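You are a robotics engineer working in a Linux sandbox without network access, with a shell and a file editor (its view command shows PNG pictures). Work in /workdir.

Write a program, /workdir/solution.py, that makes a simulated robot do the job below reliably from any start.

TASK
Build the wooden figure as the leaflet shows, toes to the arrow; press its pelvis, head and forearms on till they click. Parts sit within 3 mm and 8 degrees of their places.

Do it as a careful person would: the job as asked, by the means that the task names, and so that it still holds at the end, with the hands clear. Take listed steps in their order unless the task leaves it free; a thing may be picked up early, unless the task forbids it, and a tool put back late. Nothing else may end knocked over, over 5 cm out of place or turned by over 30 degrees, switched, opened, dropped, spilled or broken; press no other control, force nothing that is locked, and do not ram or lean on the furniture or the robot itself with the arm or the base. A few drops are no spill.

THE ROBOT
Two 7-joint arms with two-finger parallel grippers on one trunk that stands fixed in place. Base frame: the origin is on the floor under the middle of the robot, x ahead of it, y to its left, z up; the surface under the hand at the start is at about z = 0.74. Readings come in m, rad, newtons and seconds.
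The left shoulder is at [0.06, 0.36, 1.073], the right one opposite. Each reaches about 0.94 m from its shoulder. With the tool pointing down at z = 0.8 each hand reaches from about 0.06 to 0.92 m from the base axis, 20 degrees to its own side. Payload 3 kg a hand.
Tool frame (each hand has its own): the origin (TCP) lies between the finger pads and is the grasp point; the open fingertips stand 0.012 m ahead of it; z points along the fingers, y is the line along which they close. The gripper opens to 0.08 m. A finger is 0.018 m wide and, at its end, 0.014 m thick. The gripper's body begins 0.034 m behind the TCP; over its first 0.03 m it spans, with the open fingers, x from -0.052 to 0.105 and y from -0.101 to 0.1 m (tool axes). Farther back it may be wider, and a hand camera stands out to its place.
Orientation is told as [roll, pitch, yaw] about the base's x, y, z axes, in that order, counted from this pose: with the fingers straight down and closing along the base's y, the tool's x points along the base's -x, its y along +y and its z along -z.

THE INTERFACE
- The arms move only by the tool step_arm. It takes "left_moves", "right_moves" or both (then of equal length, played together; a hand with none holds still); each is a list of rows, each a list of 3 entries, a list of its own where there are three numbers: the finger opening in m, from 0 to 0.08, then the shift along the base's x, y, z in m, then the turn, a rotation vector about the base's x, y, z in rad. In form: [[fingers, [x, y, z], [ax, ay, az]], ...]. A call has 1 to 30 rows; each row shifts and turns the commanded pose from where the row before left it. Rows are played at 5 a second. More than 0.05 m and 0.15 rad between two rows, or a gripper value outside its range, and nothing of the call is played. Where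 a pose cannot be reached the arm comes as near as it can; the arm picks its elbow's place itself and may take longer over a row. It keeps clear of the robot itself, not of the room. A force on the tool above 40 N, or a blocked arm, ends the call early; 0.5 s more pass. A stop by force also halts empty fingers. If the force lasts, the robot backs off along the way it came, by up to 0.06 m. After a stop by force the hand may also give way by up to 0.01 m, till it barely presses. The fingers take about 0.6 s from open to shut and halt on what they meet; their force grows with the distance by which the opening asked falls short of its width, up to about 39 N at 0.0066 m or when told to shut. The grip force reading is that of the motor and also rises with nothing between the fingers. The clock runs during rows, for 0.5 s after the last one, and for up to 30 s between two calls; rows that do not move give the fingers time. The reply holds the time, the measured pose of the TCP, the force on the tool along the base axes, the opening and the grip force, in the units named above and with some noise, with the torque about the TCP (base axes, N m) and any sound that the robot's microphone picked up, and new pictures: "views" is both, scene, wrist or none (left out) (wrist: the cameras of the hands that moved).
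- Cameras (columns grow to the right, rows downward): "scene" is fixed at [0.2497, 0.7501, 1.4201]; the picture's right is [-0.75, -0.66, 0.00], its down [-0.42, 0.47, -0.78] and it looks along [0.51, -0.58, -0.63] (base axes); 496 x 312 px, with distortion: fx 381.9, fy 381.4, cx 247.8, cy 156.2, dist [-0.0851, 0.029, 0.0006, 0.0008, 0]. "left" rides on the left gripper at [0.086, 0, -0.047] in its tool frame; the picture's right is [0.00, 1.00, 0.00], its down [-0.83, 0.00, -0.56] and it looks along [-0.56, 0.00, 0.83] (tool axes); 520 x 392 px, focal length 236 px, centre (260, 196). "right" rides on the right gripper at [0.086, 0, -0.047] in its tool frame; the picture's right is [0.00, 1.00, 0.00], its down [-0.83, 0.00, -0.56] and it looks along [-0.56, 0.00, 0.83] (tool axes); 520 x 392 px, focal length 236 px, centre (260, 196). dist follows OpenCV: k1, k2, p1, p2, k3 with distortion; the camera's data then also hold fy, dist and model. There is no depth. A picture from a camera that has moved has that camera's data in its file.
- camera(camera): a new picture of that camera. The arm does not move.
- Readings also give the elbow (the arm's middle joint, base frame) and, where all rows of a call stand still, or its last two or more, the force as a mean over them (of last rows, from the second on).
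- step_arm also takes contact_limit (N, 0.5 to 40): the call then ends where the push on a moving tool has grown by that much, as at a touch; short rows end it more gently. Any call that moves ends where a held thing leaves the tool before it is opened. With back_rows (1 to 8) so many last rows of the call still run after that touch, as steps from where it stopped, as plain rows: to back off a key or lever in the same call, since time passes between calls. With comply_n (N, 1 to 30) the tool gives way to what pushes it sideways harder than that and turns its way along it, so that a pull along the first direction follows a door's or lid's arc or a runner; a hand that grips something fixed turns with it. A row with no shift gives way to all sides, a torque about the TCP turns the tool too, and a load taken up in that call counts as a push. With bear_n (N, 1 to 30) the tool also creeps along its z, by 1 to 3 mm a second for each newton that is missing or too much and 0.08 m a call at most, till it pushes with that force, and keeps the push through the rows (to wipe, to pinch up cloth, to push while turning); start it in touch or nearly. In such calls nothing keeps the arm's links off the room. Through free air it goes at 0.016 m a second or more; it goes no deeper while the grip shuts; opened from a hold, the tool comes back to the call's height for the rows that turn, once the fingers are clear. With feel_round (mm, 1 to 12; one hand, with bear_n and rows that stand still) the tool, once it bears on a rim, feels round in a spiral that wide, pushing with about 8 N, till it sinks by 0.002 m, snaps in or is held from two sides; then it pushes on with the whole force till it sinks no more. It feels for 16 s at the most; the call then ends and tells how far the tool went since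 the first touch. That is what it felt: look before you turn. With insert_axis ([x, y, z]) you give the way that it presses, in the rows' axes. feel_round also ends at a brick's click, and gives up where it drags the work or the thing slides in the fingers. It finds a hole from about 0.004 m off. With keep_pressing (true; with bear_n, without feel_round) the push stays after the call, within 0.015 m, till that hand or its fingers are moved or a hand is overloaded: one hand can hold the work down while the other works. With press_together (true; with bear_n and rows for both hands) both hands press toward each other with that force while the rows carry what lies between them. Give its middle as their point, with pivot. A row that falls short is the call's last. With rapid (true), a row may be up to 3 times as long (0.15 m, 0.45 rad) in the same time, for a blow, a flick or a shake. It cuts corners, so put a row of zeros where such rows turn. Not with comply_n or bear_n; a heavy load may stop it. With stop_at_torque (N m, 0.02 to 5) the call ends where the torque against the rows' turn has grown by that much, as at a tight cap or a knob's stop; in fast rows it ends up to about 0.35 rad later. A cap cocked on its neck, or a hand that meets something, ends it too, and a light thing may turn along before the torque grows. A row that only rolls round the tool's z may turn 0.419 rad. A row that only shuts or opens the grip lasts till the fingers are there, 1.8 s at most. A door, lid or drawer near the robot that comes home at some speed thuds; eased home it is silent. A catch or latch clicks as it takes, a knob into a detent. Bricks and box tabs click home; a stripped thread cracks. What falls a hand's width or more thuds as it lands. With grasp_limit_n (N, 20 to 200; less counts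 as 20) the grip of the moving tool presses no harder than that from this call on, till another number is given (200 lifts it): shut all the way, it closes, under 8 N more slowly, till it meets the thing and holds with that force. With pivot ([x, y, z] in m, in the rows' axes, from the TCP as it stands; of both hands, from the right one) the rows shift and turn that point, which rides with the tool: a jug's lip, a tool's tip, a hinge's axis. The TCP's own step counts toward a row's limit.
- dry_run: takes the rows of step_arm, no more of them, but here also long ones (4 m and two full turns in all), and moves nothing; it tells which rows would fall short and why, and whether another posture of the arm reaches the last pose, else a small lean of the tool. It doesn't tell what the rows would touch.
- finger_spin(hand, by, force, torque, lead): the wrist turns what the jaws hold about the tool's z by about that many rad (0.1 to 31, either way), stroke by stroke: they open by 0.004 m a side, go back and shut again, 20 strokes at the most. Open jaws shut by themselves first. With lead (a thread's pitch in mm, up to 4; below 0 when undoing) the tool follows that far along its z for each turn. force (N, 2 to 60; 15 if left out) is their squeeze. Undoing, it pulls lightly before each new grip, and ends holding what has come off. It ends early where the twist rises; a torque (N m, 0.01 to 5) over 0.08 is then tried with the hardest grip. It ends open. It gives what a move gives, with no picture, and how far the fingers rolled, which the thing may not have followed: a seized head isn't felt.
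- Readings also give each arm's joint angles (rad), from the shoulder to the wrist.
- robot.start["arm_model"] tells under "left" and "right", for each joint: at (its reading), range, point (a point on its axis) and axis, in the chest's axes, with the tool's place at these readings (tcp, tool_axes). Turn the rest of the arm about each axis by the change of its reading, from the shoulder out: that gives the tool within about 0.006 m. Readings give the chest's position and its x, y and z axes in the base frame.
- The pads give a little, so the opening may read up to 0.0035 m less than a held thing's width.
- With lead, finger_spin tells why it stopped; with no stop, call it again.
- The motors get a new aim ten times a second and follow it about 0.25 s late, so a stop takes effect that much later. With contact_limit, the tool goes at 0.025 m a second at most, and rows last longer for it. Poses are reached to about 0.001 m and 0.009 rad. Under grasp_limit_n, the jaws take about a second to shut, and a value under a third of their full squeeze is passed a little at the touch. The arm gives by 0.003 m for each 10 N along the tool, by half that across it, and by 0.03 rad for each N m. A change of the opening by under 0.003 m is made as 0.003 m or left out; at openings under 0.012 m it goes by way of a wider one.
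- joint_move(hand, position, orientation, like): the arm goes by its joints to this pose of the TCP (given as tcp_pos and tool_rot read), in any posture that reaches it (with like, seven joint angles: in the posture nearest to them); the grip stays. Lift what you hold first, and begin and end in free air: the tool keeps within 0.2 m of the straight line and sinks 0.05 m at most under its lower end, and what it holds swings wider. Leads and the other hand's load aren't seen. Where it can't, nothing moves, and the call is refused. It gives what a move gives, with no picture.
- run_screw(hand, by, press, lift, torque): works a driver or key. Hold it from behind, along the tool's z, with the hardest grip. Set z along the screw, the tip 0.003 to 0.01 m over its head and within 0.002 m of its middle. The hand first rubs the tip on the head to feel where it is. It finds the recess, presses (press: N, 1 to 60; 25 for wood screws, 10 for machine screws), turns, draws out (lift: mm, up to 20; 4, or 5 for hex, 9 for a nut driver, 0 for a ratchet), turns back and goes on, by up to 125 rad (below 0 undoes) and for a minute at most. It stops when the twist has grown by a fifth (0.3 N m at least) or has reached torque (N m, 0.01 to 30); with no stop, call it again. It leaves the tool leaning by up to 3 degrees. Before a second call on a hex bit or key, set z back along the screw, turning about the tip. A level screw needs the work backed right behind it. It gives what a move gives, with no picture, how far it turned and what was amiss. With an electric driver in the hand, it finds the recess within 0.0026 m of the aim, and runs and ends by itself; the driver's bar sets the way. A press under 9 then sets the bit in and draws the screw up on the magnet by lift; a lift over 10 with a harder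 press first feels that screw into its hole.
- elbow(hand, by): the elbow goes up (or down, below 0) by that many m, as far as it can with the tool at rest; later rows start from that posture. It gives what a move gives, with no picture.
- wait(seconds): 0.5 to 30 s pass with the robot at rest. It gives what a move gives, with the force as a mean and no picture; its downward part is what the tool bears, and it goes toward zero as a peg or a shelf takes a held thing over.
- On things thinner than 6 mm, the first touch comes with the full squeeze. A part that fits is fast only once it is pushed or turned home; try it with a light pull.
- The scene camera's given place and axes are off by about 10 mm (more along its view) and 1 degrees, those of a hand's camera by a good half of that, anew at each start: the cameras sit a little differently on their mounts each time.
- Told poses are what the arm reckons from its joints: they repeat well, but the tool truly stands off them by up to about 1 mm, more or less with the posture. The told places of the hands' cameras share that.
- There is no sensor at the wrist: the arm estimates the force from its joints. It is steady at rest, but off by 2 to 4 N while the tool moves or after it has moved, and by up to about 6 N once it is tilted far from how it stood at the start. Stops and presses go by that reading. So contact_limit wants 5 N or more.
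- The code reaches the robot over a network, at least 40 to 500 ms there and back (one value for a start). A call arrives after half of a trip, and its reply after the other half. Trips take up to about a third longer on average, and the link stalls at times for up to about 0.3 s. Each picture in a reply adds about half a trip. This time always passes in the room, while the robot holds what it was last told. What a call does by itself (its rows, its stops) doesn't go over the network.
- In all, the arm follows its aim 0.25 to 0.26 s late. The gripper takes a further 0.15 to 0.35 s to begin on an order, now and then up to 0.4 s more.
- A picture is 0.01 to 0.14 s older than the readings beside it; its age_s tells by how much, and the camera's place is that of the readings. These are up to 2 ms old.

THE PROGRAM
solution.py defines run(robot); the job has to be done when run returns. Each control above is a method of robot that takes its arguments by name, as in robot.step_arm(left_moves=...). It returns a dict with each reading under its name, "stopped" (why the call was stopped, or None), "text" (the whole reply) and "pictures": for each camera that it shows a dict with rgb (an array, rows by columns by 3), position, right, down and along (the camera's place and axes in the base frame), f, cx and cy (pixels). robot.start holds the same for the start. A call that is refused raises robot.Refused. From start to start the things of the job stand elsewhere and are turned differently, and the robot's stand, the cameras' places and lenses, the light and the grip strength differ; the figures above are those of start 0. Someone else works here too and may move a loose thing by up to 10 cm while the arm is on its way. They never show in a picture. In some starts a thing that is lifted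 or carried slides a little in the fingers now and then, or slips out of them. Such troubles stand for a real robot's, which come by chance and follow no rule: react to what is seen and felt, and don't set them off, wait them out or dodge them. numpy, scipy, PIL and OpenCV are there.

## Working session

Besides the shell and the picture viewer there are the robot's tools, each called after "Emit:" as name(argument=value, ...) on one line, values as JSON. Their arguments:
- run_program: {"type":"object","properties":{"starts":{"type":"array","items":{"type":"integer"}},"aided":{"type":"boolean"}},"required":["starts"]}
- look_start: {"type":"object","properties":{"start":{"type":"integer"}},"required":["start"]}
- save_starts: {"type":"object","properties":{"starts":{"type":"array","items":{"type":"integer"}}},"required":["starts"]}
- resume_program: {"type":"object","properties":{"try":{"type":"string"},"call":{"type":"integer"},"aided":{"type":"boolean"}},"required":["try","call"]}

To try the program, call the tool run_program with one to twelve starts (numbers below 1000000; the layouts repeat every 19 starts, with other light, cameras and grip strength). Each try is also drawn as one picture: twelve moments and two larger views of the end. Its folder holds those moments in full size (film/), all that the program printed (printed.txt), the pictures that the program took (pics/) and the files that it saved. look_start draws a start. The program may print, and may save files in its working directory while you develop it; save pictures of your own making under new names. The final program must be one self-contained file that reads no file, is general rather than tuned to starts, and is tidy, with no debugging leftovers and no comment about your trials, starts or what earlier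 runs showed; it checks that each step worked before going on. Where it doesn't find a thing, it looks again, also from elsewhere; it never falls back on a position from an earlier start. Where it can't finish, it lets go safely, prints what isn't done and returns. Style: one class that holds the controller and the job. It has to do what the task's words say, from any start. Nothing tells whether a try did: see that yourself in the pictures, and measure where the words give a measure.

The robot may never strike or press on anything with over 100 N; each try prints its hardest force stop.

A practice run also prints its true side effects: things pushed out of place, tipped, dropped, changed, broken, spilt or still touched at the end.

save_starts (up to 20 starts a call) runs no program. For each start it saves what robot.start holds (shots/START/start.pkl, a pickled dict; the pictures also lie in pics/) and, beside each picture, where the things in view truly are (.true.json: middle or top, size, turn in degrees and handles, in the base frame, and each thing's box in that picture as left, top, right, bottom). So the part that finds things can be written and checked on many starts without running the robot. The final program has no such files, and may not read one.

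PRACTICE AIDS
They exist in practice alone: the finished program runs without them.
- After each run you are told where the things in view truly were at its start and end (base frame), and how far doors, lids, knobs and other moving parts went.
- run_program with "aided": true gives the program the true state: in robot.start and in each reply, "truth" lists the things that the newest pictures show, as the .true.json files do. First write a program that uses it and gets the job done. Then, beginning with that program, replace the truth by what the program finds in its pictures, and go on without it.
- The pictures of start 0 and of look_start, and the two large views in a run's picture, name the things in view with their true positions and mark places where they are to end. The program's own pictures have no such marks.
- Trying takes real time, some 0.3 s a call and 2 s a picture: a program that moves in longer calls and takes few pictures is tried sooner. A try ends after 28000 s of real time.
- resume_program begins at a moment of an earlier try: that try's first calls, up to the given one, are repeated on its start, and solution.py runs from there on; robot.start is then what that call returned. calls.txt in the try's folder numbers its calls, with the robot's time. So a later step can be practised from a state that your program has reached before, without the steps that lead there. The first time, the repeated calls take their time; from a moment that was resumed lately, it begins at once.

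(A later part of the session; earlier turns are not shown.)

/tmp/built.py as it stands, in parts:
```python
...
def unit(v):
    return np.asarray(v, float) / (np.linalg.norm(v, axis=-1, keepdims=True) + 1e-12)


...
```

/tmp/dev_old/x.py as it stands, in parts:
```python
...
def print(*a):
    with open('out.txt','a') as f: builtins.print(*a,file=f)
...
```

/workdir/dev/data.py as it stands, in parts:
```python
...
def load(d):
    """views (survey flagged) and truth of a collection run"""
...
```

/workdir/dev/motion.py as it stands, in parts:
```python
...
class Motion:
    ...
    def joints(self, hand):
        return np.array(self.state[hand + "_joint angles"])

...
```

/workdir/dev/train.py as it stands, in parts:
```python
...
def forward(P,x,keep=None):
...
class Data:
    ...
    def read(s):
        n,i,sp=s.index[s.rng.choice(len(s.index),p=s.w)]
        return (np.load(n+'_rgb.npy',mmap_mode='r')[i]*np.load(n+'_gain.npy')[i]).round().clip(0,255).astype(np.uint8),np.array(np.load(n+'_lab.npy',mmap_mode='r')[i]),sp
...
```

```bash
cd /workdir/dev; cp stub.txt ../solution.py; export OPENBLAS_NUM_THREADS=1; cat > jm2.py <<'EOF'
import pickle,glob,sys,re
from job import *
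from scipy.spatial.transform import Slerp
np.set_printoptions(precision=2,suppress=True,linewidth=200)
def feats(arm,a,b):
    q=np.linspace(a,b,41); T=forward(arm,q)[2]; R=Rotation.from_matrix(T[:,:3,:3]); s=np.linspace(0,1,41)
    sl=Slerp([0,1],R[[0,-1]])(s); dev=min((sl*R.inv()).magnitude().max(),9)
    g=T[:,2,:3]; chord=unit(g[0]*(1-s[:,None])+g[-1]*s[:,None]); gd=np.arccos((g@chord.T).max(1).clip(-1,1)).max()
    tilt=np.arccos((g@g[0]).clip(-1,1)); z=np.arccos(-T[:,2,2].clip(-1,1))
    tr=T[:,:3,3]; sw=np.linalg.norm(tr-np.linspace(tr[0],tr[-1],41),axis=1).max()
    return np.array([abs(b-a).max(),dev,gd,tilt.max()-tilt[-1],z.max()-max(z[0],z[-1]),sw,min(tr[0,2],tr[-1,2])-tr[:,2].min(),(R[0]*R[-1].inv()).magnitude()])
R=[]
for run in sorted(sum((glob.glob('/workdir/runs/'+g) for g in sys.argv[1:]),[])):
    J=[]; arms=pickle.load(open(sorted(glob.glob(run+'/state*.pkl'))[0],'rb'))['arms']
    with open(f'{run}/joints.pkl','rb') as f:
        while True:
            try: J.append(pickle.load(f))
            except EOFError: break
    ref=[(np.array(eval(m.group(1))),np.array(eval(m.group(2)))) for m in re.finditer(r'found no way.*from (\[.*?\]) like (\[.*?\])',open(run+'/out.txt').read())]
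    for a,b in zip(J,J[1:]):
        if b['control']!='joint_move': continue
        h=b['args']['hand']; g=float([l for l in b['text'].split('\n') if l.startswith(h+'_grasp_force')][0].split(':')[1])
        rs=[r for r in ref if abs(r[0]-a['q'][h]).max()<0.011]; ref=[r for r in ref if not any(r is x for x in rs)]
        for r in rs: R.append((run[-2:],b['n'],'REF',g>10,99,feats(arms[h],*r),r[1]-r[0]))
        dq=b['q'][h]-a['q'][h]
        R.append((run[-2:],b['n'],'after' if rs else 'chain' if a['control']=='joint_move' and a['args']['hand']==h else 'first',g>10,b['time']-a['time']-0.85-abs(dq).max()/0.73,feats(arms[h],a['q'][h],b['q'][h]),dq))
pickle.dump(R,open('/tmp/jm.pkl','wb'))
print('maxdq slerpdev gravdev tiltover zover swing sink rot')
for r in R:
    if r[2]=='REF': print(*r[:4],r[5],r[6])
H=[r for r in R if r[3] and r[2] in('chain','first')]
for r in sorted(H,key=lambda r:-r[5][2])[:22]: print(*r[:3],'%.1f'%r[4],r[5])
print('by slerp dev')
for r in sorted(H,key=lambda r:-r[5][1])[:8]: print(*r[:3],'%.1f'%r[4],r[5])
print('by dq')
for r in sorted(H,key=lambda r:-r[5][0])[:12]: print(*r[:3],'%.1f'%r[4],r[5])
EOF
python3 jm2.py '026_*' '027_*' '032_*' '036_*'
```

```text
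maxdq slerpdev gravdev tiltover zover swing sink rot
72 99 REF False [1.36 0.22 0.22 0.21 0.18 0.08 0.   1.17] [ 0.35  0.38 -0.11 -0.96  1.36  0.75 -0.38]
72 270 REF True [3.67 3.07 1.6  0.07 0.   0.1  0.02 1.6 ] [ 1.78  0.55 -0.92  0.22 -1.72  0.05 -3.67]
72 271 REF True [1.53 0.44 0.6  0.   0.   0.06 0.   2.98] [ 1.53  0.42 -0.78  0.3  -1.11  0.02 -1.47]
72 272 REF True [1.8  0.48 0.46 0.   0.   0.11 0.   2.94] [ 1.58  0.37 -0.75  0.65 -0.52  0.06 -1.8 ]
72 352 REF True [1.71 0.35 0.5  0.   0.   0.05 0.   1.96] [ 0.26 -0.53  0.08  0.34  0.94  0.89  1.71]
73 433 REF True [1.97 3.12 1.28 0.3  0.   0.03 0.   2.12] [ 0.46 -0.65 -0.09  0.06 -1.97  0.01 -1.87]
73 433 REF True [2.75 3.06 1.19 0.96 0.   0.05 0.   1.58] [ 0.15 -0.66 -0.1   0.06 -2.75  0.16 -2.16]
73 434 REF True [2.62 3.1  1.32 0.96 0.   0.06 0.03 1.33] [ 0.74  0.21 -0.03 -0.12 -2.38  0.34 -2.62]
73 434 REF True [2.03 3.13 1.04 0.22 0.   0.02 0.   3.1 ] [-0.15  0.   -0.09  0.01 -1.64  0.13 -2.03]
73 434 REF True [2.47 3.14 1.38 0.75 0.   0.03 0.01 2.07] [ 0.12  0.03 -0.09  0.02 -2.15  0.07 -2.47]
77 409 REF True [2.21 0.66 0.53 0.   0.   0.1  0.   1.68] [ 0.56 -0.1  -0.03 -0.16 -2.17  0.88  2.21]
77 545 REF True [3.19 3.09 1.21 1.21 0.   0.04 0.   0.55] [ 0.42 -0.46 -0.05 -0.15 -2.43  0.16 -3.19]
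77 545 REF True [3.14 3.11 1.44 1.15 0.   0.04 0.   0.76] [ 0.33 -0.33 -0.03 -0.32 -2.15  0.05 -3.14]
77 546 REF True [3.64 3.07 1.01 0.98 0.   0.09 0.   1.07] [ 0.57  0.28  0.02 -0.38 -2.5   0.64 -3.64]
77 546 REF True [3.06 3.13 1.48 1.23 0.   0.02 0.   1.27] [ 0.14 -0.08 -0.03  0.06 -2.28  0.16 -3.06]
77 546 REF True [3.67 3.09 1.04 1.01 0.   0.1  0.02 1.06] [ 0.6   0.22  0.04 -0.45 -2.48  0.77 -3.67]
77 546 REF True [3.01 3.14 1.71 1.08 0.   0.01 0.   1.48] [ 0.05  0.05 -0.01 -0.11 -2.    0.05 -3.01]
77 546 REF True [3.73 3.11 1.06 1.04 0.   0.1  0.02 1.07] [ 0.58  0.26  0.03 -0.55 -2.47  0.81 -3.73]
77 546 REF True [3.23 3.07 1.36 0.96 0.   0.06 0.   1.69] [-0.14 -0.12 -0.03 -0.06 -1.97  0.54 -3.23]
77 546 REF True [3.44 3.06 1.3  1.21 0.   0.05 0.   1.37] [-0.06 -0.25 -0.04  0.1  -2.2   0.45 -3.44]
77 546 REF True [3.28 3.09 1.68 0.58 0.   0.03 0.   2.04] [-0.18 -0.15 -0.03  0.   -1.25  0.46 -3.28]
78 415 REF True [3.1  3.13 0.94 0.   0.   0.14 0.02 1.86] [ 1.44  0.44 -1.52 -0.42 -1.85  0.2  -3.1 ]
78 417 REF True [5.06 3.09 1.13 0.   0.   0.16 0.03 1.8 ] [ 1.82  0.5  -1.61 -0.18 -1.81  0.03 -5.06]
78 418 REF True [3.11 3.13 0.94 0.   0.   0.15 0.02 1.87] [ 1.46  0.44 -1.54 -0.42 -1.83  0.2  -3.11]
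78 418 REF True [3.17 3.12 0.95 0.   0.   0.16 0.02 1.86] [ 1.62  0.44 -1.78 -0.38 -1.84  0.08 -3.17]
78 418 REF True [3.17 3.07 0.94 0.   0.   0.1  0.   1.86] [ 1.49  0.12 -1.46 -0.26 -1.97  0.48 -3.17]
78 419 REF True [2.59 3.1  1.74 0.43 0.   0.1  0.04 1.54] [ 1.49  0.44 -0.99  0.25 -1.77  0.4  -2.59]
78 419 REF True [2.44 3.13 1.31 0.02 0.   0.01 0.   3.  ] [-0.52 -0.13  0.21  0.   -1.16  0.07 -2.44]
80 287 REF True [2.26 0.05 0.51 0.   0.   0.02 0.   2.67] [ 0.15 -0.77 -0.06  0.67 -0.34 -0.03 -2.26]
80 287 REF True [2.85 3.13 1.04 0.26 0.   0.02 0.   2.37] [ 0.22 -0.76 -0.05  0.59 -1.05 -0.13 -2.85]
80 287 REF True [2.24 0.13 0.64 0.   0.   0.03 0.   2.69] [ 0.   -0.87 -0.04  0.68 -0.47 -0.13 -2.24]
80 287 REF True [1.87 0.31 0.9  0.02 0.   0.04 0.   2.97] [-0.06 -1.08 -0.03  0.76 -1.35  0.   -1.87]
80 287 REF True [2.05 3.14 1.04 0.17 0.   0.02 0.   2.64] [ 0.14 -0.71 -0.03  0.63 -1.72 -0.12 -2.05]
80 287 REF True [1.39 0.19 0.49 0.   0.   0.08 0.   2.03] [-0.22 -1.39 -0.04  1.03 -1.18 -0.08 -1.06]
80 287 REF True [2.35 3.13 1.24 0.16 0.   0.1  0.   2.89] [-0.3  -1.51 -0.02  1.12 -1.49 -0.16 -2.35]
80 288 REF True [2.3  0.05 0.5  0.   0.   0.01 0.   2.67] [ 0.15 -0.58 -0.04  0.53 -0.32 -0.07 -2.3 ]
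80 288 REF True [2.89 3.14 1.04 0.26 0.   0.01 0.   2.37] [ 0.22 -0.57 -0.03  0.45 -1.03 -0.17 -2.89]
80 288 REF True [2.28 0.12 0.64 0.   0.   0.02 0.   2.69] [ 0.   -0.68 -0.02  0.54 -0.45 -0.17 -2.28]
80 288 REF True [1.91 0.31 0.89 0.02 0.   0.03 0.   2.97] [-0.06 -0.89 -0.01  0.62 -1.33 -0.04 -1.91]
80 288 REF True [2.09 3.13 1.05 0.18 0.   0.02 0.   2.64] [ 0.14 -0.52 -0.01  0.49 -1.7  -0.16 -2.09]
80 288 REF True [1.2  0.18 0.49 0.   0.   0.06 0.   2.03] [-0.22 -1.2  -0.02  0.89 -1.16 -0.12 -1.1 ]
80 288 REF True [2.39 3.14 1.24 0.16 0.   0.08 0.   2.89] [-0.3  -1.32  0.    0.98 -1.47 -0.2  -2.39]
80 289 REF True [1.68 0.14 0.41 0.   0.   0.02 0.   2.26] [-0.04 -0.81 -0.06  0.84 -0.75  0.01 -1.68]
80 290 REF True [2.19 0.05 0.5  0.   0.   0.01 0.   2.68] [ 0.2  -0.51 -0.08  0.36 -0.37  0.   -2.19]
80 290 REF True [2.78 3.13 1.03 0.26 0.   0.01 0.   2.36] [ 0.27 -0.5  -0.07  0.28 -1.08 -0.1  -2.78]
80 290 REF True [2.17 0.12 0.64 0.   0.   0.02 0.   2.7 ] [ 0.05 -0.61 -0.06  0.37 -0.5  -0.1  -2.17]
80 290 REF True [1.8  0.31 0.89 0.01 0.   0.03 0.   2.98] [-0.01 -0.82 -0.05  0.45 -1.38  0.03 -1.8 ]
80 290 REF True [1.98 3.13 1.03 0.16 0.   0.01 0.   2.63] [ 0.19 -0.45 -0.05  0.32 -1.75 -0.09 -1.98]
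80 290 REF True [1.21 0.18 0.48 0.   0.   0.06 0.   2.04] [-0.17 -1.13 -0.06  0.72 -1.21 -0.05 -0.99]
80 290 REF True [2.28 3.12 1.23 0.15 0.   0.07 0.   2.88] [-0.25 -1.25 -0.04  0.81 -1.52 -0.13 -2.28]
80 386 REF True [2.05 0.37 0.57 0.   0.   0.04 0.   2.19] [ 0.04 -0.49  0.08  0.24  0.71  1.06  2.05]
80 422 REF True [3.75 3.09 0.74 0.74 0.   0.03 0.   1.69] [ 0.22 -0.93 -0.02  0.64 -1.18  0.14 -3.75]
80 422 REF True [1.7  0.19 0.48 0.02 0.   0.06 0.   2.66] [ 0.3  -1.22 -0.04  0.86 -1.01  0.35 -1.7 ]
80 422 REF True [2.6  0.07 0.53 0.   0.   0.07 0.   3.08] [ 0.2  -1.21 -0.04  0.87 -0.26  0.29 -2.6 ]
80 423 REF True [2.67 3.13 0.57 0.43 0.   0.03 0.   2.49] [ 0.71  0.6   0.01 -0.46 -1.24  0.03 -2.67]
80 423 REF True [2.71 3.11 0.57 0.43 0.   0.02 0.   2.49] [ 0.75  0.59  0.03 -0.6  -1.23  0.19 -2.71]
74 434 REF True [3.37 3.08 0.55 0.46 0.   0.05 0.   2.67] [-0.16 -1.14 -0.11  0.64 -0.92 -0.06 -3.37]
74 434 REF True [2.   0.3  0.63 0.05 0.   0.04 0.   2.46] [-0.15 -1.04 -0.1   0.55 -0.77 -0.18 -2.  ]
83 313 REF True [2.47 0.78 0.63 0.   0.   0.1  0.   1.66] [ 0.86 -0.05  0.02 -0.22 -2.1   1.01  2.47]
83 314 REF True [2.61 0.86 0.71 0.   0.   0.11 0.03 1.68] [ 0.9   0.34 -0.01 -0.28 -2.14  0.9   2.61]
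83 314 REF True [2.49 0.78 0.65 0.   0.   0.1  0.01 1.67] [ 0.88  0.16  0.   -0.24 -2.12  0.81  2.49]
83 315 REF True [2.19 0.31 0.36 0.   0.   0.04 0.   1.63] [ 0.   -0.3  -0.03 -0.25 -1.4   0.6   2.19]
85 428 REF True [2.38 0.69 0.75 0.   0.   0.08 0.   1.56] [-0.4  -0.35 -0.01 -0.16  2.38  0.33 -2.34]
84 403 first 1.9 [1.88 3.08 0.8  0.12 0.   0.03 0.   2.87]
73 256 chain 1.2 [2.34 3.14 0.79 0.   0.   0.05 0.01 2.5 ]
81 325 chain 2.0 [2.54 3.12 0.79 0.   0.   0.04 0.01 1.61]
84 299 chain 2.2 [2.22 3.08 0.77 0.   0.   0.06 0.   2.26]
77 653 first 1.9 [2.65 3.12 0.75 0.   0.   0.05 0.   1.9 ]
74 435 chain 0.9 [2.53 3.12 0.68 0.13 0.   0.04 0.   2.44]
73 351 first 1.9 [1.81 0.41 0.62 0.   0.   0.06 0.   1.96]
77 410 chain 0.9 [2.34 0.73 0.6  0.   0.   0.11 0.03 1.67]
74 143 first 2.1 [1.43 0.27 0.59 0.01 0.   0.04 0.   2.48]
74 298 first 1.3 [2.39 3.08 0.57 0.   0.   0.08 0.   3.02]
80 293 chain 0.6 [1.55 0.12 0.53 0.   0.   0.03 0.   2.74]
75 442 chain 1.4 [1.47 0.45 0.53 0.   0.   0.07 0.   1.69]
80 292 chain 0.8 [1.99 0.06 0.52 0.   0.   0.02 0.   2.66]
74 391 first 1.9 [1.92 3.08 0.49 0.   0.   0.09 0.   2.93]
81 409 chain 1.3 [2.49 0.51 0.47 0.46 0.14 0.38 0.   0.01]
84 404 chain 0.9 [1.71 0.13 0.45 0.   0.   0.05 0.   2.47]
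77 487 chain 0.7 [1.66 0.59 0.42 0.   0.   0.1  0.   1.63]
77 547 chain -0.1 [2.77 3.13 0.41 0.   0.   0.04 0.   2.76]
77 336 chain 0.6 [1.77 0.23 0.4  0.   0.   0.02 0.   2.85]
83 417 first 0.6 [2.07 0.28 0.39 0.18 0.   0.02 0.   2.81]
79 530 first 0.9 [2.5  0.33 0.37 0.   0.   0.05 0.   2.2 ]
84 426 first 1.4 [1.39 0.22 0.36 0.   0.   0.02 0.   2.27]
by slerp dev
77 42 first 0.1 [3.97 3.14 0.01 0.01 0.   0.   0.   2.18]
73 256 chain 1.2 [2.34 3.14 0.79 0.   0.   0.05 0.01 2.5 ]
79 57 first 0.5 [3.12 3.14 0.   0.   0.   0.   0.   3.05]
84 57 chain 0.3 [3.23 3.13 0.26 0.26 0.   0.01 0.   3.  ]
77 547 chain -0.1 [2.77 3.13 0.41 0.   0.   0.04 0.   2.76]
74 435 chain 0.9 [2.53 3.12 0.68 0.13 0.   0.04 0.   2.44]
81 325 chain 2.0 [2.54 3.12 0.79 0.   0.   0.04 0.01 1.61]
77 653 first 1.9 [2.65 3.12 0.75 0.   0.   0.05 0.   1.9 ]
by dq
77 42 first 0.1 [3.97 3.14 0.01 0.01 0.   0.   0.   2.18]
84 57 chain 0.3 [3.23 3.13 0.26 0.26 0.   0.01 0.   3.  ]
79 57 first 0.5 [3.12 3.14 0.   0.   0.   0.   0.   3.05]
77 547 chain -0.1 [2.77 3.13 0.41 0.   0.   0.04 0.   2.76]
85 386 first 0.5 [2.76 3.09 0.27 0.07 0.   0.02 0.   2.92]
84 141 first 0.7 [2.74 0.01 0.01 0.01 0.01 0.03 0.   2.57]
77 653 first 1.9 [2.65 3.12 0.75 0.   0.   0.05 0.   1.9 ]
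73 296 first 0.7 [2.55 0.28 0.28 0.27 0.   0.06 0.   2.43]
81 325 chain 2.0 [2.54 3.12 0.79 0.   0.   0.04 0.01 1.61]
74 435 chain 0.9 [2.53 3.12 0.68 0.13 0.   0.04 0.   2.44]
81 465 first 0.4 [2.51 0.23 0.32 0.03 0.   0.03 0.   2.96]
79 530 first 0.9 [2.5  0.33 0.37 0.   0.   0.05 0.   2.2 ]
```

```bash
cd /workdir; wc -l dev/*.py
```

```text
    41 dev/build.py
     9 dev/c2.py
    71 dev/cal.py
    23 dev/ch.py
    19 dev/col.py
    46 dev/collect.py
    51 dev/data.py
    26 dev/diag.py
    10 dev/ev.py
    15 dev/exp.py
    17 dev/fa.py
   224 dev/find.py
    26 dev/fs.py
    11 dev/gains.py
    26 dev/gs.py
    28 dev/gs3.py
    24 dev/gs4.py
   111 dev/harness.py
    19 dev/jm.py
    36 dev/jm2.py
   725 dev/job.py
    11 dev/jt.py
    91 dev/kin.py
    77 dev/label.py
    29 dev/label2.py
    91 dev/label3.py
     9 dev/label4.py
    22 dev/m1.py
    29 dev/m2.py
     7 dev/m3.py
    13 dev/m4.py
    16 dev/map.py
   292 dev/motion.py
    39 dev/net.py
    69 dev/offline.py
     8 dev/pack.py
    18 dev/ps.py
    43 dev/refine.py
    24 dev/rnd.py
     7 dev/sh2.py
    89 dev/shapefit.py
   142 dev/shapes.py
    13 dev/show.py
   263 dev/sight.py
    20 dev/st.py
     4 dev/sub.py
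    13 dev/t1.py
    18 dev/t10.py
    17 dev/t2.py
     6 dev/t3.py
     9 dev/t4.py
    32 dev/t5.py
    16 dev/t6.py
    21 dev/t7.py
    25 dev/t8.py
     8 dev/t9.py
   108 dev/train.py
   262 dev/vision.py
    11 dev/vm.py
    29 dev/vw.py
   253 dev/weights.py
    20 dev/x.py
     5 dev/x2.py
    16 dev/x3.py
  3853 total
```

```bash
cd /workdir/dev; cat motion.py
```

```text
from shapes import *
from scipy.spatial import cKDTree
from scipy.sparse.csgraph import dijkstra
import itertools

HANDS = {"left": 1, "right": -1}
OPEN = 0.08
WALL_GAP = 0.02
MOUNT = frame([0.086, 0, -0.047], [-0.56, 0, 0.83], Y)


class Stuck(Exception):
    """A step could not be done as planned."""


def euler(R):
    """Roll, pitch and yaw of a tool orientation, as the robot tells them."""
    R = R @ TOOL_DOWN
    roll = np.arctan2(R[2, 1], R[2, 2])
    R = R @ turn(X, -roll)[:3, :3]
    return [roll, np.arctan2(-R[2, 0], R[2, 2]), np.arctan2(-R[0, 1], R[1, 1])]


def shifted(T, by):
    return pose(T[:3, 3] + by, T[:3, :3])


def gap(A, B):
    """The shift and the turn, in base axes, that lead from pose A to pose B."""
    return B[:3, 3] - A[:3, 3], Rotation.from_matrix(B[:3, :3] @ A[:3, :3].T).as_rotvec()


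def close(A, B, shift, twist):
    """Whether two poses differ by less than a shift and a turn."""
    return bool((np.linalg.norm(gap(A, B), axis=1) < [shift, twist]).all())


def aimed(eye, at, heading):
    """The tool pose that puts its camera at eye, looking at a point, with the fingers toward heading."""
    along = unit(np.subtract(at, eye))
    return frame(eye, along, np.cross(heading, along)) @ inv(MOUNT)


def arm_balls(arm, q):
    """Centres and radii of balls around the forearm, the wrist and (the last five) the gripper."""
    points, axes, tool = forward(arm, q)
    elbow, wrist = points[:, 3], points[:, 4]
    along, inward = arm["axes"][0, 2] * axes[:, 4], arm["axes"][0, 2] * axes[:, 5]
    forearm = [(0, -0.005, 0.058), (0, 0.04, 0.06), (0, 0.085, 0.06), (0.06, 0.08, 0.055), (0.12, 0.06, 0.06), (0.18, 0.035, 0.065),
               (0.24, 0.005, 0.066), (0.31, 0, 0.068)]
    balls = [(wrist - back * along + aside * inward, radius) for back, aside, radius in forearm]
    balls += [(elbow + side * 0.06 * axes[:, 3], 0.075) for side in (1, -1)]
    local = [((0, 0, -0.2), 0.055), ((0, 0, -0.25), 0.05), ((0, 0, -0.01), 0.035), ((0, 0, -0.09), 0.06),
             ((0, 0.07, -0.08), 0.055), ((0, -0.07, -0.08), 0.055), ((0.08, 0, -0.055), 0.035)]
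    balls += [(tool[:, :3, 3] + tool[:, :3, :3] @ centre, radius) for centre, radius in local]
    return np.stack([centre for centre, _ in balls], 1), np.array([radius for _, radius in balls]), tool


def other(hand):
    return "right" if hand == "left" else "left"


def backed(T, by):
    """A tool pose drawn back along the fingers."""
    return T @ pose([0, 0, -by])


class Motion:
    def __init__(self, robot):
        self.robot = robot
        self.state = dict(robot.start)
        self.clicks = 0
        self.arms = {hand: arm_from(robot.start, hand) for hand in HANDS}
        self.opening = {hand: OPEN for hand in HANDS}
        self.held = {hand: None for hand in HANDS}
        self.trail = {hand: [self.joints(hand)] for hand in HANDS}
        self.parking = {}
        for hand, side in HANDS.items():
            q, cost = postures(self.arms[hand], frame([0.34, 0.38 * side, 1.14], -Z, -X)[None])
            self.parking[hand] = q[0, cost.argmin()]
        self.random = np.random.default_rng(0)
        self.way_out = {hand: None for hand in HANDS}
        self.last_goal, self.shunned = None, []
        self.parts = [SimpleNamespace(number=k, kind=kind, T=None, mounted=kind == "base", carrier=None, height=TABLE, sure=True)
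                      for k, kind in enumerate(STOCK)]
        self.base, self.boards = self.parts[0], []
        self.mount_error = {hand: np.zeros(6) for hand in HANDS}
        self.gains = {hand: np.ones(3) for hand in HANDS}
        self.unseen = np.zeros((0, 3))
        self.fixtures = block(np.arange(0.3, 1.0, 0.02), np.arange(-0.6, 0.7, 0.02), [TABLE + 0.19])
        self.fixtures[(self.fixtures[:, 0] > 0.75) & (self.fixtures[:, 1] > -0.05), 2] = TABLE + 0.25
        self.front, self.back, self.end = 0.3, 1.0, -0.52

    # ---- moving ----

    def call(self, control, **arguments):
        reply = getattr(self.robot, control)(**arguments)
        self.state.update(reply)
        heard = " ".join(line for line in reply["text"].splitlines() if line.startswith("heard"))
        self.clicks += heard.count("snap") + heard.count("click") - heard.count("pop")
        return reply

    def tool(self, hand):
        rotation = Rotation.from_euler("xyz", self.state[hand + "_tool_rot"]).as_matrix()
        return pose(self.state[hand + "_tcp_pos"], rotation @ TOOL_DOWN)

    def joints(self, hand):
        return np.array(self.state[hand + "_joint angles"])

    def width(self, hand):
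        return self.state[hand + "_grip_width"]

    def rows(self, hand, goals, step):
        """Rows that lead the tool from pose to pose in straight lines."""
        rows = []
        for here, goal in zip([self.tool(hand)] + goals, goals):
            shift, twist = gap(here, goal)
            count = min(int(max(np.linalg.norm(shift) / step, np.linalg.norm(twist) / 0.08)) + 1, 29 // len(goals))
            rows += [[self.opening[hand], list(shift / count), list(twist / count)]] * count
        return rows + [[self.opening[hand], [0, 0, 0], [0, 0, 0]]]

    def slide(self, hand, *goals, step=0.015, **options):
        return self.call("step_arm", **{hand + "_moves": self.rows(hand, list(goals), step)}, **options)

    def fingers(self, hand, opening, rows=3, **options):
        self.opening[hand] = opening
        return self.call("step_arm", **{hand + "_moves": [[opening, [0, 0, 0], [0, 0, 0]]] * rows}, **options)

    def figure(self):
        """The base and the parts on it."""
        return [part for part in self.parts if part.mounted]

    def standing(self, *ignored):
        """The parts whose places are known and that no hand carries."""
        ignored = [*ignored, *self.held.values()] + self.figure() * (self.base in self.held.values())
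        return [part for part in self.parts if part.T is not None and part not in ignored]

    def obstacles(self, *ignored):
        """Points on the easel, the pegs and the known parts, and where something unseen may be."""
        return np.vstack([self.fixtures, self.unseen] + [apply(part.T, SHAPES[part.kind].skin) for part in self.standing(*ignored)])

    def level(self, points):
        """The height of what lies under points: the table, a board or the figure's base."""
        z = np.where(board_distance(self.boards, points) < 0.002, BOARD, TABLE)
        if self.base in self.standing():
            z = np.where(np.linalg.norm(points[..., :2] - self.base.T[:2, 3], axis=-1) < 0.069, TABLE + 0.022, z)
        return z

    def wall_distance(self, points):
        return np.minimum(self.back - points[..., 0], points[..., 1] - self.end + WALL_GAP)

    def gripper_room(self, tools, opening, points):
        """How far the gripper stays from the points, the table and the walls at each tool pose, up to 3 cm."""
        tools, boxes = np.array(tools), gripper_boxes(opening)
        corners = np.vstack([block(*box.T) for box in boxes])
        low, high = corners.min(0) - 0.03, corners.max(0) + 0.03
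        middle = tools[:, :3, 3] - 0.08 * tools[:, :3, 2]
        points = points[((points > middle.min(0) - 0.19) & (points < middle.max(0) + 0.19)).all(1)]
        room = []
        for T in tools:
            local = (points - T[:3, 3]) @ T[:3, :3]
            local = local[((local > low) & (local < high)).all(1)]
            room.append(box_distance(boxes, local).min(initial=0.03))
        placed = corners @ tools[:, :3, :3].transpose(0, 2, 1) + tools[:, None, :3, 3]
        return np.minimum(room, np.minimum(placed[..., 2] - self.level(placed) + 0.002, self.wall_distance(placed) - 0.005).min(1))

    def arm_room(self, hand, q, tree):
        """How far the arm behind the gripper stays from obstacles, walls and the other arm in each posture."""
        centres, radii, _ = arm_balls(self.arms[hand], q)
        second = other(hand)
        aside = self.joints(second) if self.held[second] else self.parking[second]
        apart = np.linalg.norm(centres[:, :, None] - arm_balls(self.arms[second], aside[None])[0], axis=-1) - radii[:, None] - radii
        centres, radii = centres[:, :-5], radii[:-5]
        near = np.minimum(tree.query(centres, distance_upper_bound=0.12)[0], self.wall_distance(centres))
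        near = np.minimum(near, centres[..., 2] - BOARD)
        return np.minimum((near - radii).min(1), apart.min((1, 2)))

    def room(self, hand, q, space):
        """How far the whole arm stays from everything in each posture; what it holds is also kept over the table."""
        tools, tree = forward(self.arms[hand], q)[2], space.tree
        room = np.minimum(self.arm_room(hand, q, tree), self.gripper_room(tools, self.width(hand), tree.data))
        part = self.held[hand]
        if part:
            skin = apply(part.grip, SHAPES[part.kind].skin[::3]) @ tools[:, :3, :3].transpose(0, 2, 1) + tools[:, None, :3, 3]
            near = np.minimum(tree.query(skin, distance_upper_bound=0.03)[0], skin[..., 2] - BOARD)
            room = np.min([room, near.min(1), self.wall_distance(skin).min(1), tools[:, 0, 3] - self.front + space.overhang], 0)
            if part.kind == "base":
                room[(tools @ part.grip)[:, 2, 2] < (self.tool(hand) @ part.grip)[2, 2] - 0.04] = -1
        return room

    def reach(self, hand, chains, tree):
        """For each chain of nearby tool poses, the best posture at its first pose and its cost (infinite: none)."""
        arm, chains = self.arms[hand], np.array(chains)
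        q, cost = postures(arm, chains[:, 0])
        cost = cost + 0.05 * abs(q - self.joints(hand)).max(2)
        for T in (T for side, T in self.shunned if side == hand):
            cost += 1.5 * np.exp(-(((chains[:, 0] - T) * [2, 2, 2, 20]) ** 2).sum((1, 2)))[:, None]
        which = np.nonzero(np.isfinite(cost))
        if len(which[0]):
            following = q[which]
            room = self.arm_room(hand, following, tree)
            fine = room > 0.012
            for k in range(1, chains.shape[1]):
                before = following
                following, met = settle(arm, chains[which[0], k], before, 7, margin=0.08, pull=0.0)
                fine &= met & (abs(following - before).max(1) < 0.7) & (self.arm_room(hand, following, tree) > 0.005)
            cost[which] = np.where(fine, cost[which] + 30 * np.maximum(0.04 - room, 0), np.inf)
        best = cost.argmin(1)
        return q[np.arange(len(q)), best], cost.min(1)

    def waypoints(self, hand, start, goal, scatter):
        """The start, the goal, and raised, withdrawn or earlier postures to go by, strewn wider with scatter."""
        arm, seeds, vias = self.arms[hand], [], []
        for q, T in zip((start, goal), forward(arm, np.array([start, goal]))[2]):
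            inward = unit((arm["points"][0] - T[:3, 3]) * [1, 1, 0])
            for back, rise, draw in [(0.05, 0.02, 0), (0, 0.08, 0), (0.03, 0.16, 0.03), (0.08, 0.05, 0.1), (0, 0.27, 0.12)] * (1 + 2 * scatter):
                vias.append(shifted(backed(T, back), rise * Z + draw * inward + self.random.normal(0, 0.025 * scatter, 3)))
                seeds.append(q + self.random.normal(0, 0.1 * scatter, 7))
        q, met = settle(arm, np.array(vias), np.array(seeds), 12, margin=0.1, pull=0.0)
        hubs = start + self.random.uniform(0, 1, (16, 7)) * (goal - start)
        hubs[:, :4] += self.random.uniform(0.3, 1, (16, 1)) * ([0.0, -0.3, 0.0, 2.0] - hubs[:, :4])
        return np.vstack([start, goal, q[met], hubs, self.parking[hand], *self.trail[hand][-5:]])

    def passable(self, hand, ends, rooms, space):
        """Whether the joints can go straight from one posture to another; rooms tell how tight the two ends are."""
        count = int(np.clip(np.linalg.norm((ends[1] - ends[0]) * [40, 40, 30, 30, 18, 18, 8]), 4, 60))
        q, steps = np.linspace(*ends, count), np.arange(count)
        track = forward(self.arms[hand], q)[2][:, :3, 3]
        swing = np.linalg.norm(track - np.linspace(track[0], track[-1], count), axis=1).max()
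        first, last = rooms - 0.2 * abs(rooms)
        need = np.minimum(first + 0.002 * (steps - 1), last + 0.002 * (steps[::-1] - 1))
        need = np.clip(need, min(0.003, rooms.min() - 0.001), space.margin)
        return (swing < 0.19 and track[:, 2].min() > track[[0, -1], 2].min() - 0.04
                and all((self.room(hand, q[k::3], space) >= need[k::3]).all() for k in range(3)))

    def travel(self, hand, goal, posture=None):
        """Go to a tool pose in free air by the joints, round whatever is in the way; an idle other hand goes aside."""
        if not self.held[other(hand)] and posture is not self.parking[hand]:
            self.park(other(hand))
        tree, self.last_goal = cKDTree(self.obstacles()), (hand, goal)
        if posture is None:
            (posture,), (cost,) = self.reach(hand, [[goal]], tree)
            if not np.isfinite(cost):
                raise Stuck("a pose is out of reach")
        for scatter, margin, overhang in ((0, 0.02, 0.01), (1, 0.015, 0.04), (1, 0.01, 0.1), (2, 0.005, 0.3)):
            if self.route(hand, goal, posture, SimpleNamespace(tree=tree, scatter=scatter, margin=margin, overhang=overhang)):
                return
        raise Stuck("there is no free way")

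    def route(self, hand, goal, posture, space):
        """Look for the shortest free chain of joint moves to a posture and follow it; tells whether there was one."""
        nodes = self.waypoints(hand, self.joints(hand), posture, space.scatter)
        tools, rooms = forward(self.arms[hand], nodes)[2], self.room(hand, nodes, space)
        tools[1] = goal
        length, checked, here = abs(nodes[:, None] - nodes).max(2) + 0.7, set(), 0
        length[2:, 2:] += 4 * np.maximum(TABLE + 0.4 - np.minimum.outer(tools[2:, 2, 3], tools[2:, 2, 3]), 0)
        if self.held[hand]:
            length += 8 * np.maximum(tools[:, 2, 3] - tools[:2, 2, 3].max() - 0.07, 0)
        length[2:][rooms[2:] < 0.6 * space.margin] = np.inf
        while here != 1:
            onward, legs = dijkstra(length.T, indices=1, return_predecessors=True)[1], []
            if onward[here] < 0 or len(checked) > 150 * (1 + space.scatter):
                return False
            while not legs or legs[-1][1] != 1:
                at = legs[-1][1] if legs else here
                legs.append((at, onward[at]))
            unchecked = [leg for leg in legs if leg not in checked]
            if unchecked:
                leg = unchecked[-1]
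                checked.add(leg)
                if not self.passable(hand, nodes[list(leg)], rooms[list(leg)], space):
                    length[leg] = np.inf
                continue
            ahead = onward[here]
            try:
                reply = self.call("joint_move", hand=hand, position=list(tools[ahead, :3, 3]),
                                  orientation=euler(tools[ahead, :3, :3]), like=list(nodes[ahead]))
            except self.robot.Refused:
                length[here, ahead] = np.inf
                continue
            if reply["stopped"]:
                raise Stuck("the arm was stopped on its way")
            self.trail[hand].append(self.joints(hand))
            here = ahead
        return True

    def parked(self, hand):
        return abs(self.joints(hand) - self.parking[hand]).max() < 0.1

    def park(self, hand):
        if not self.parked(hand):
            self.travel(hand, forward(self.arms[hand], self.parking[hand][None])[2][0], self.parking[hand])
```

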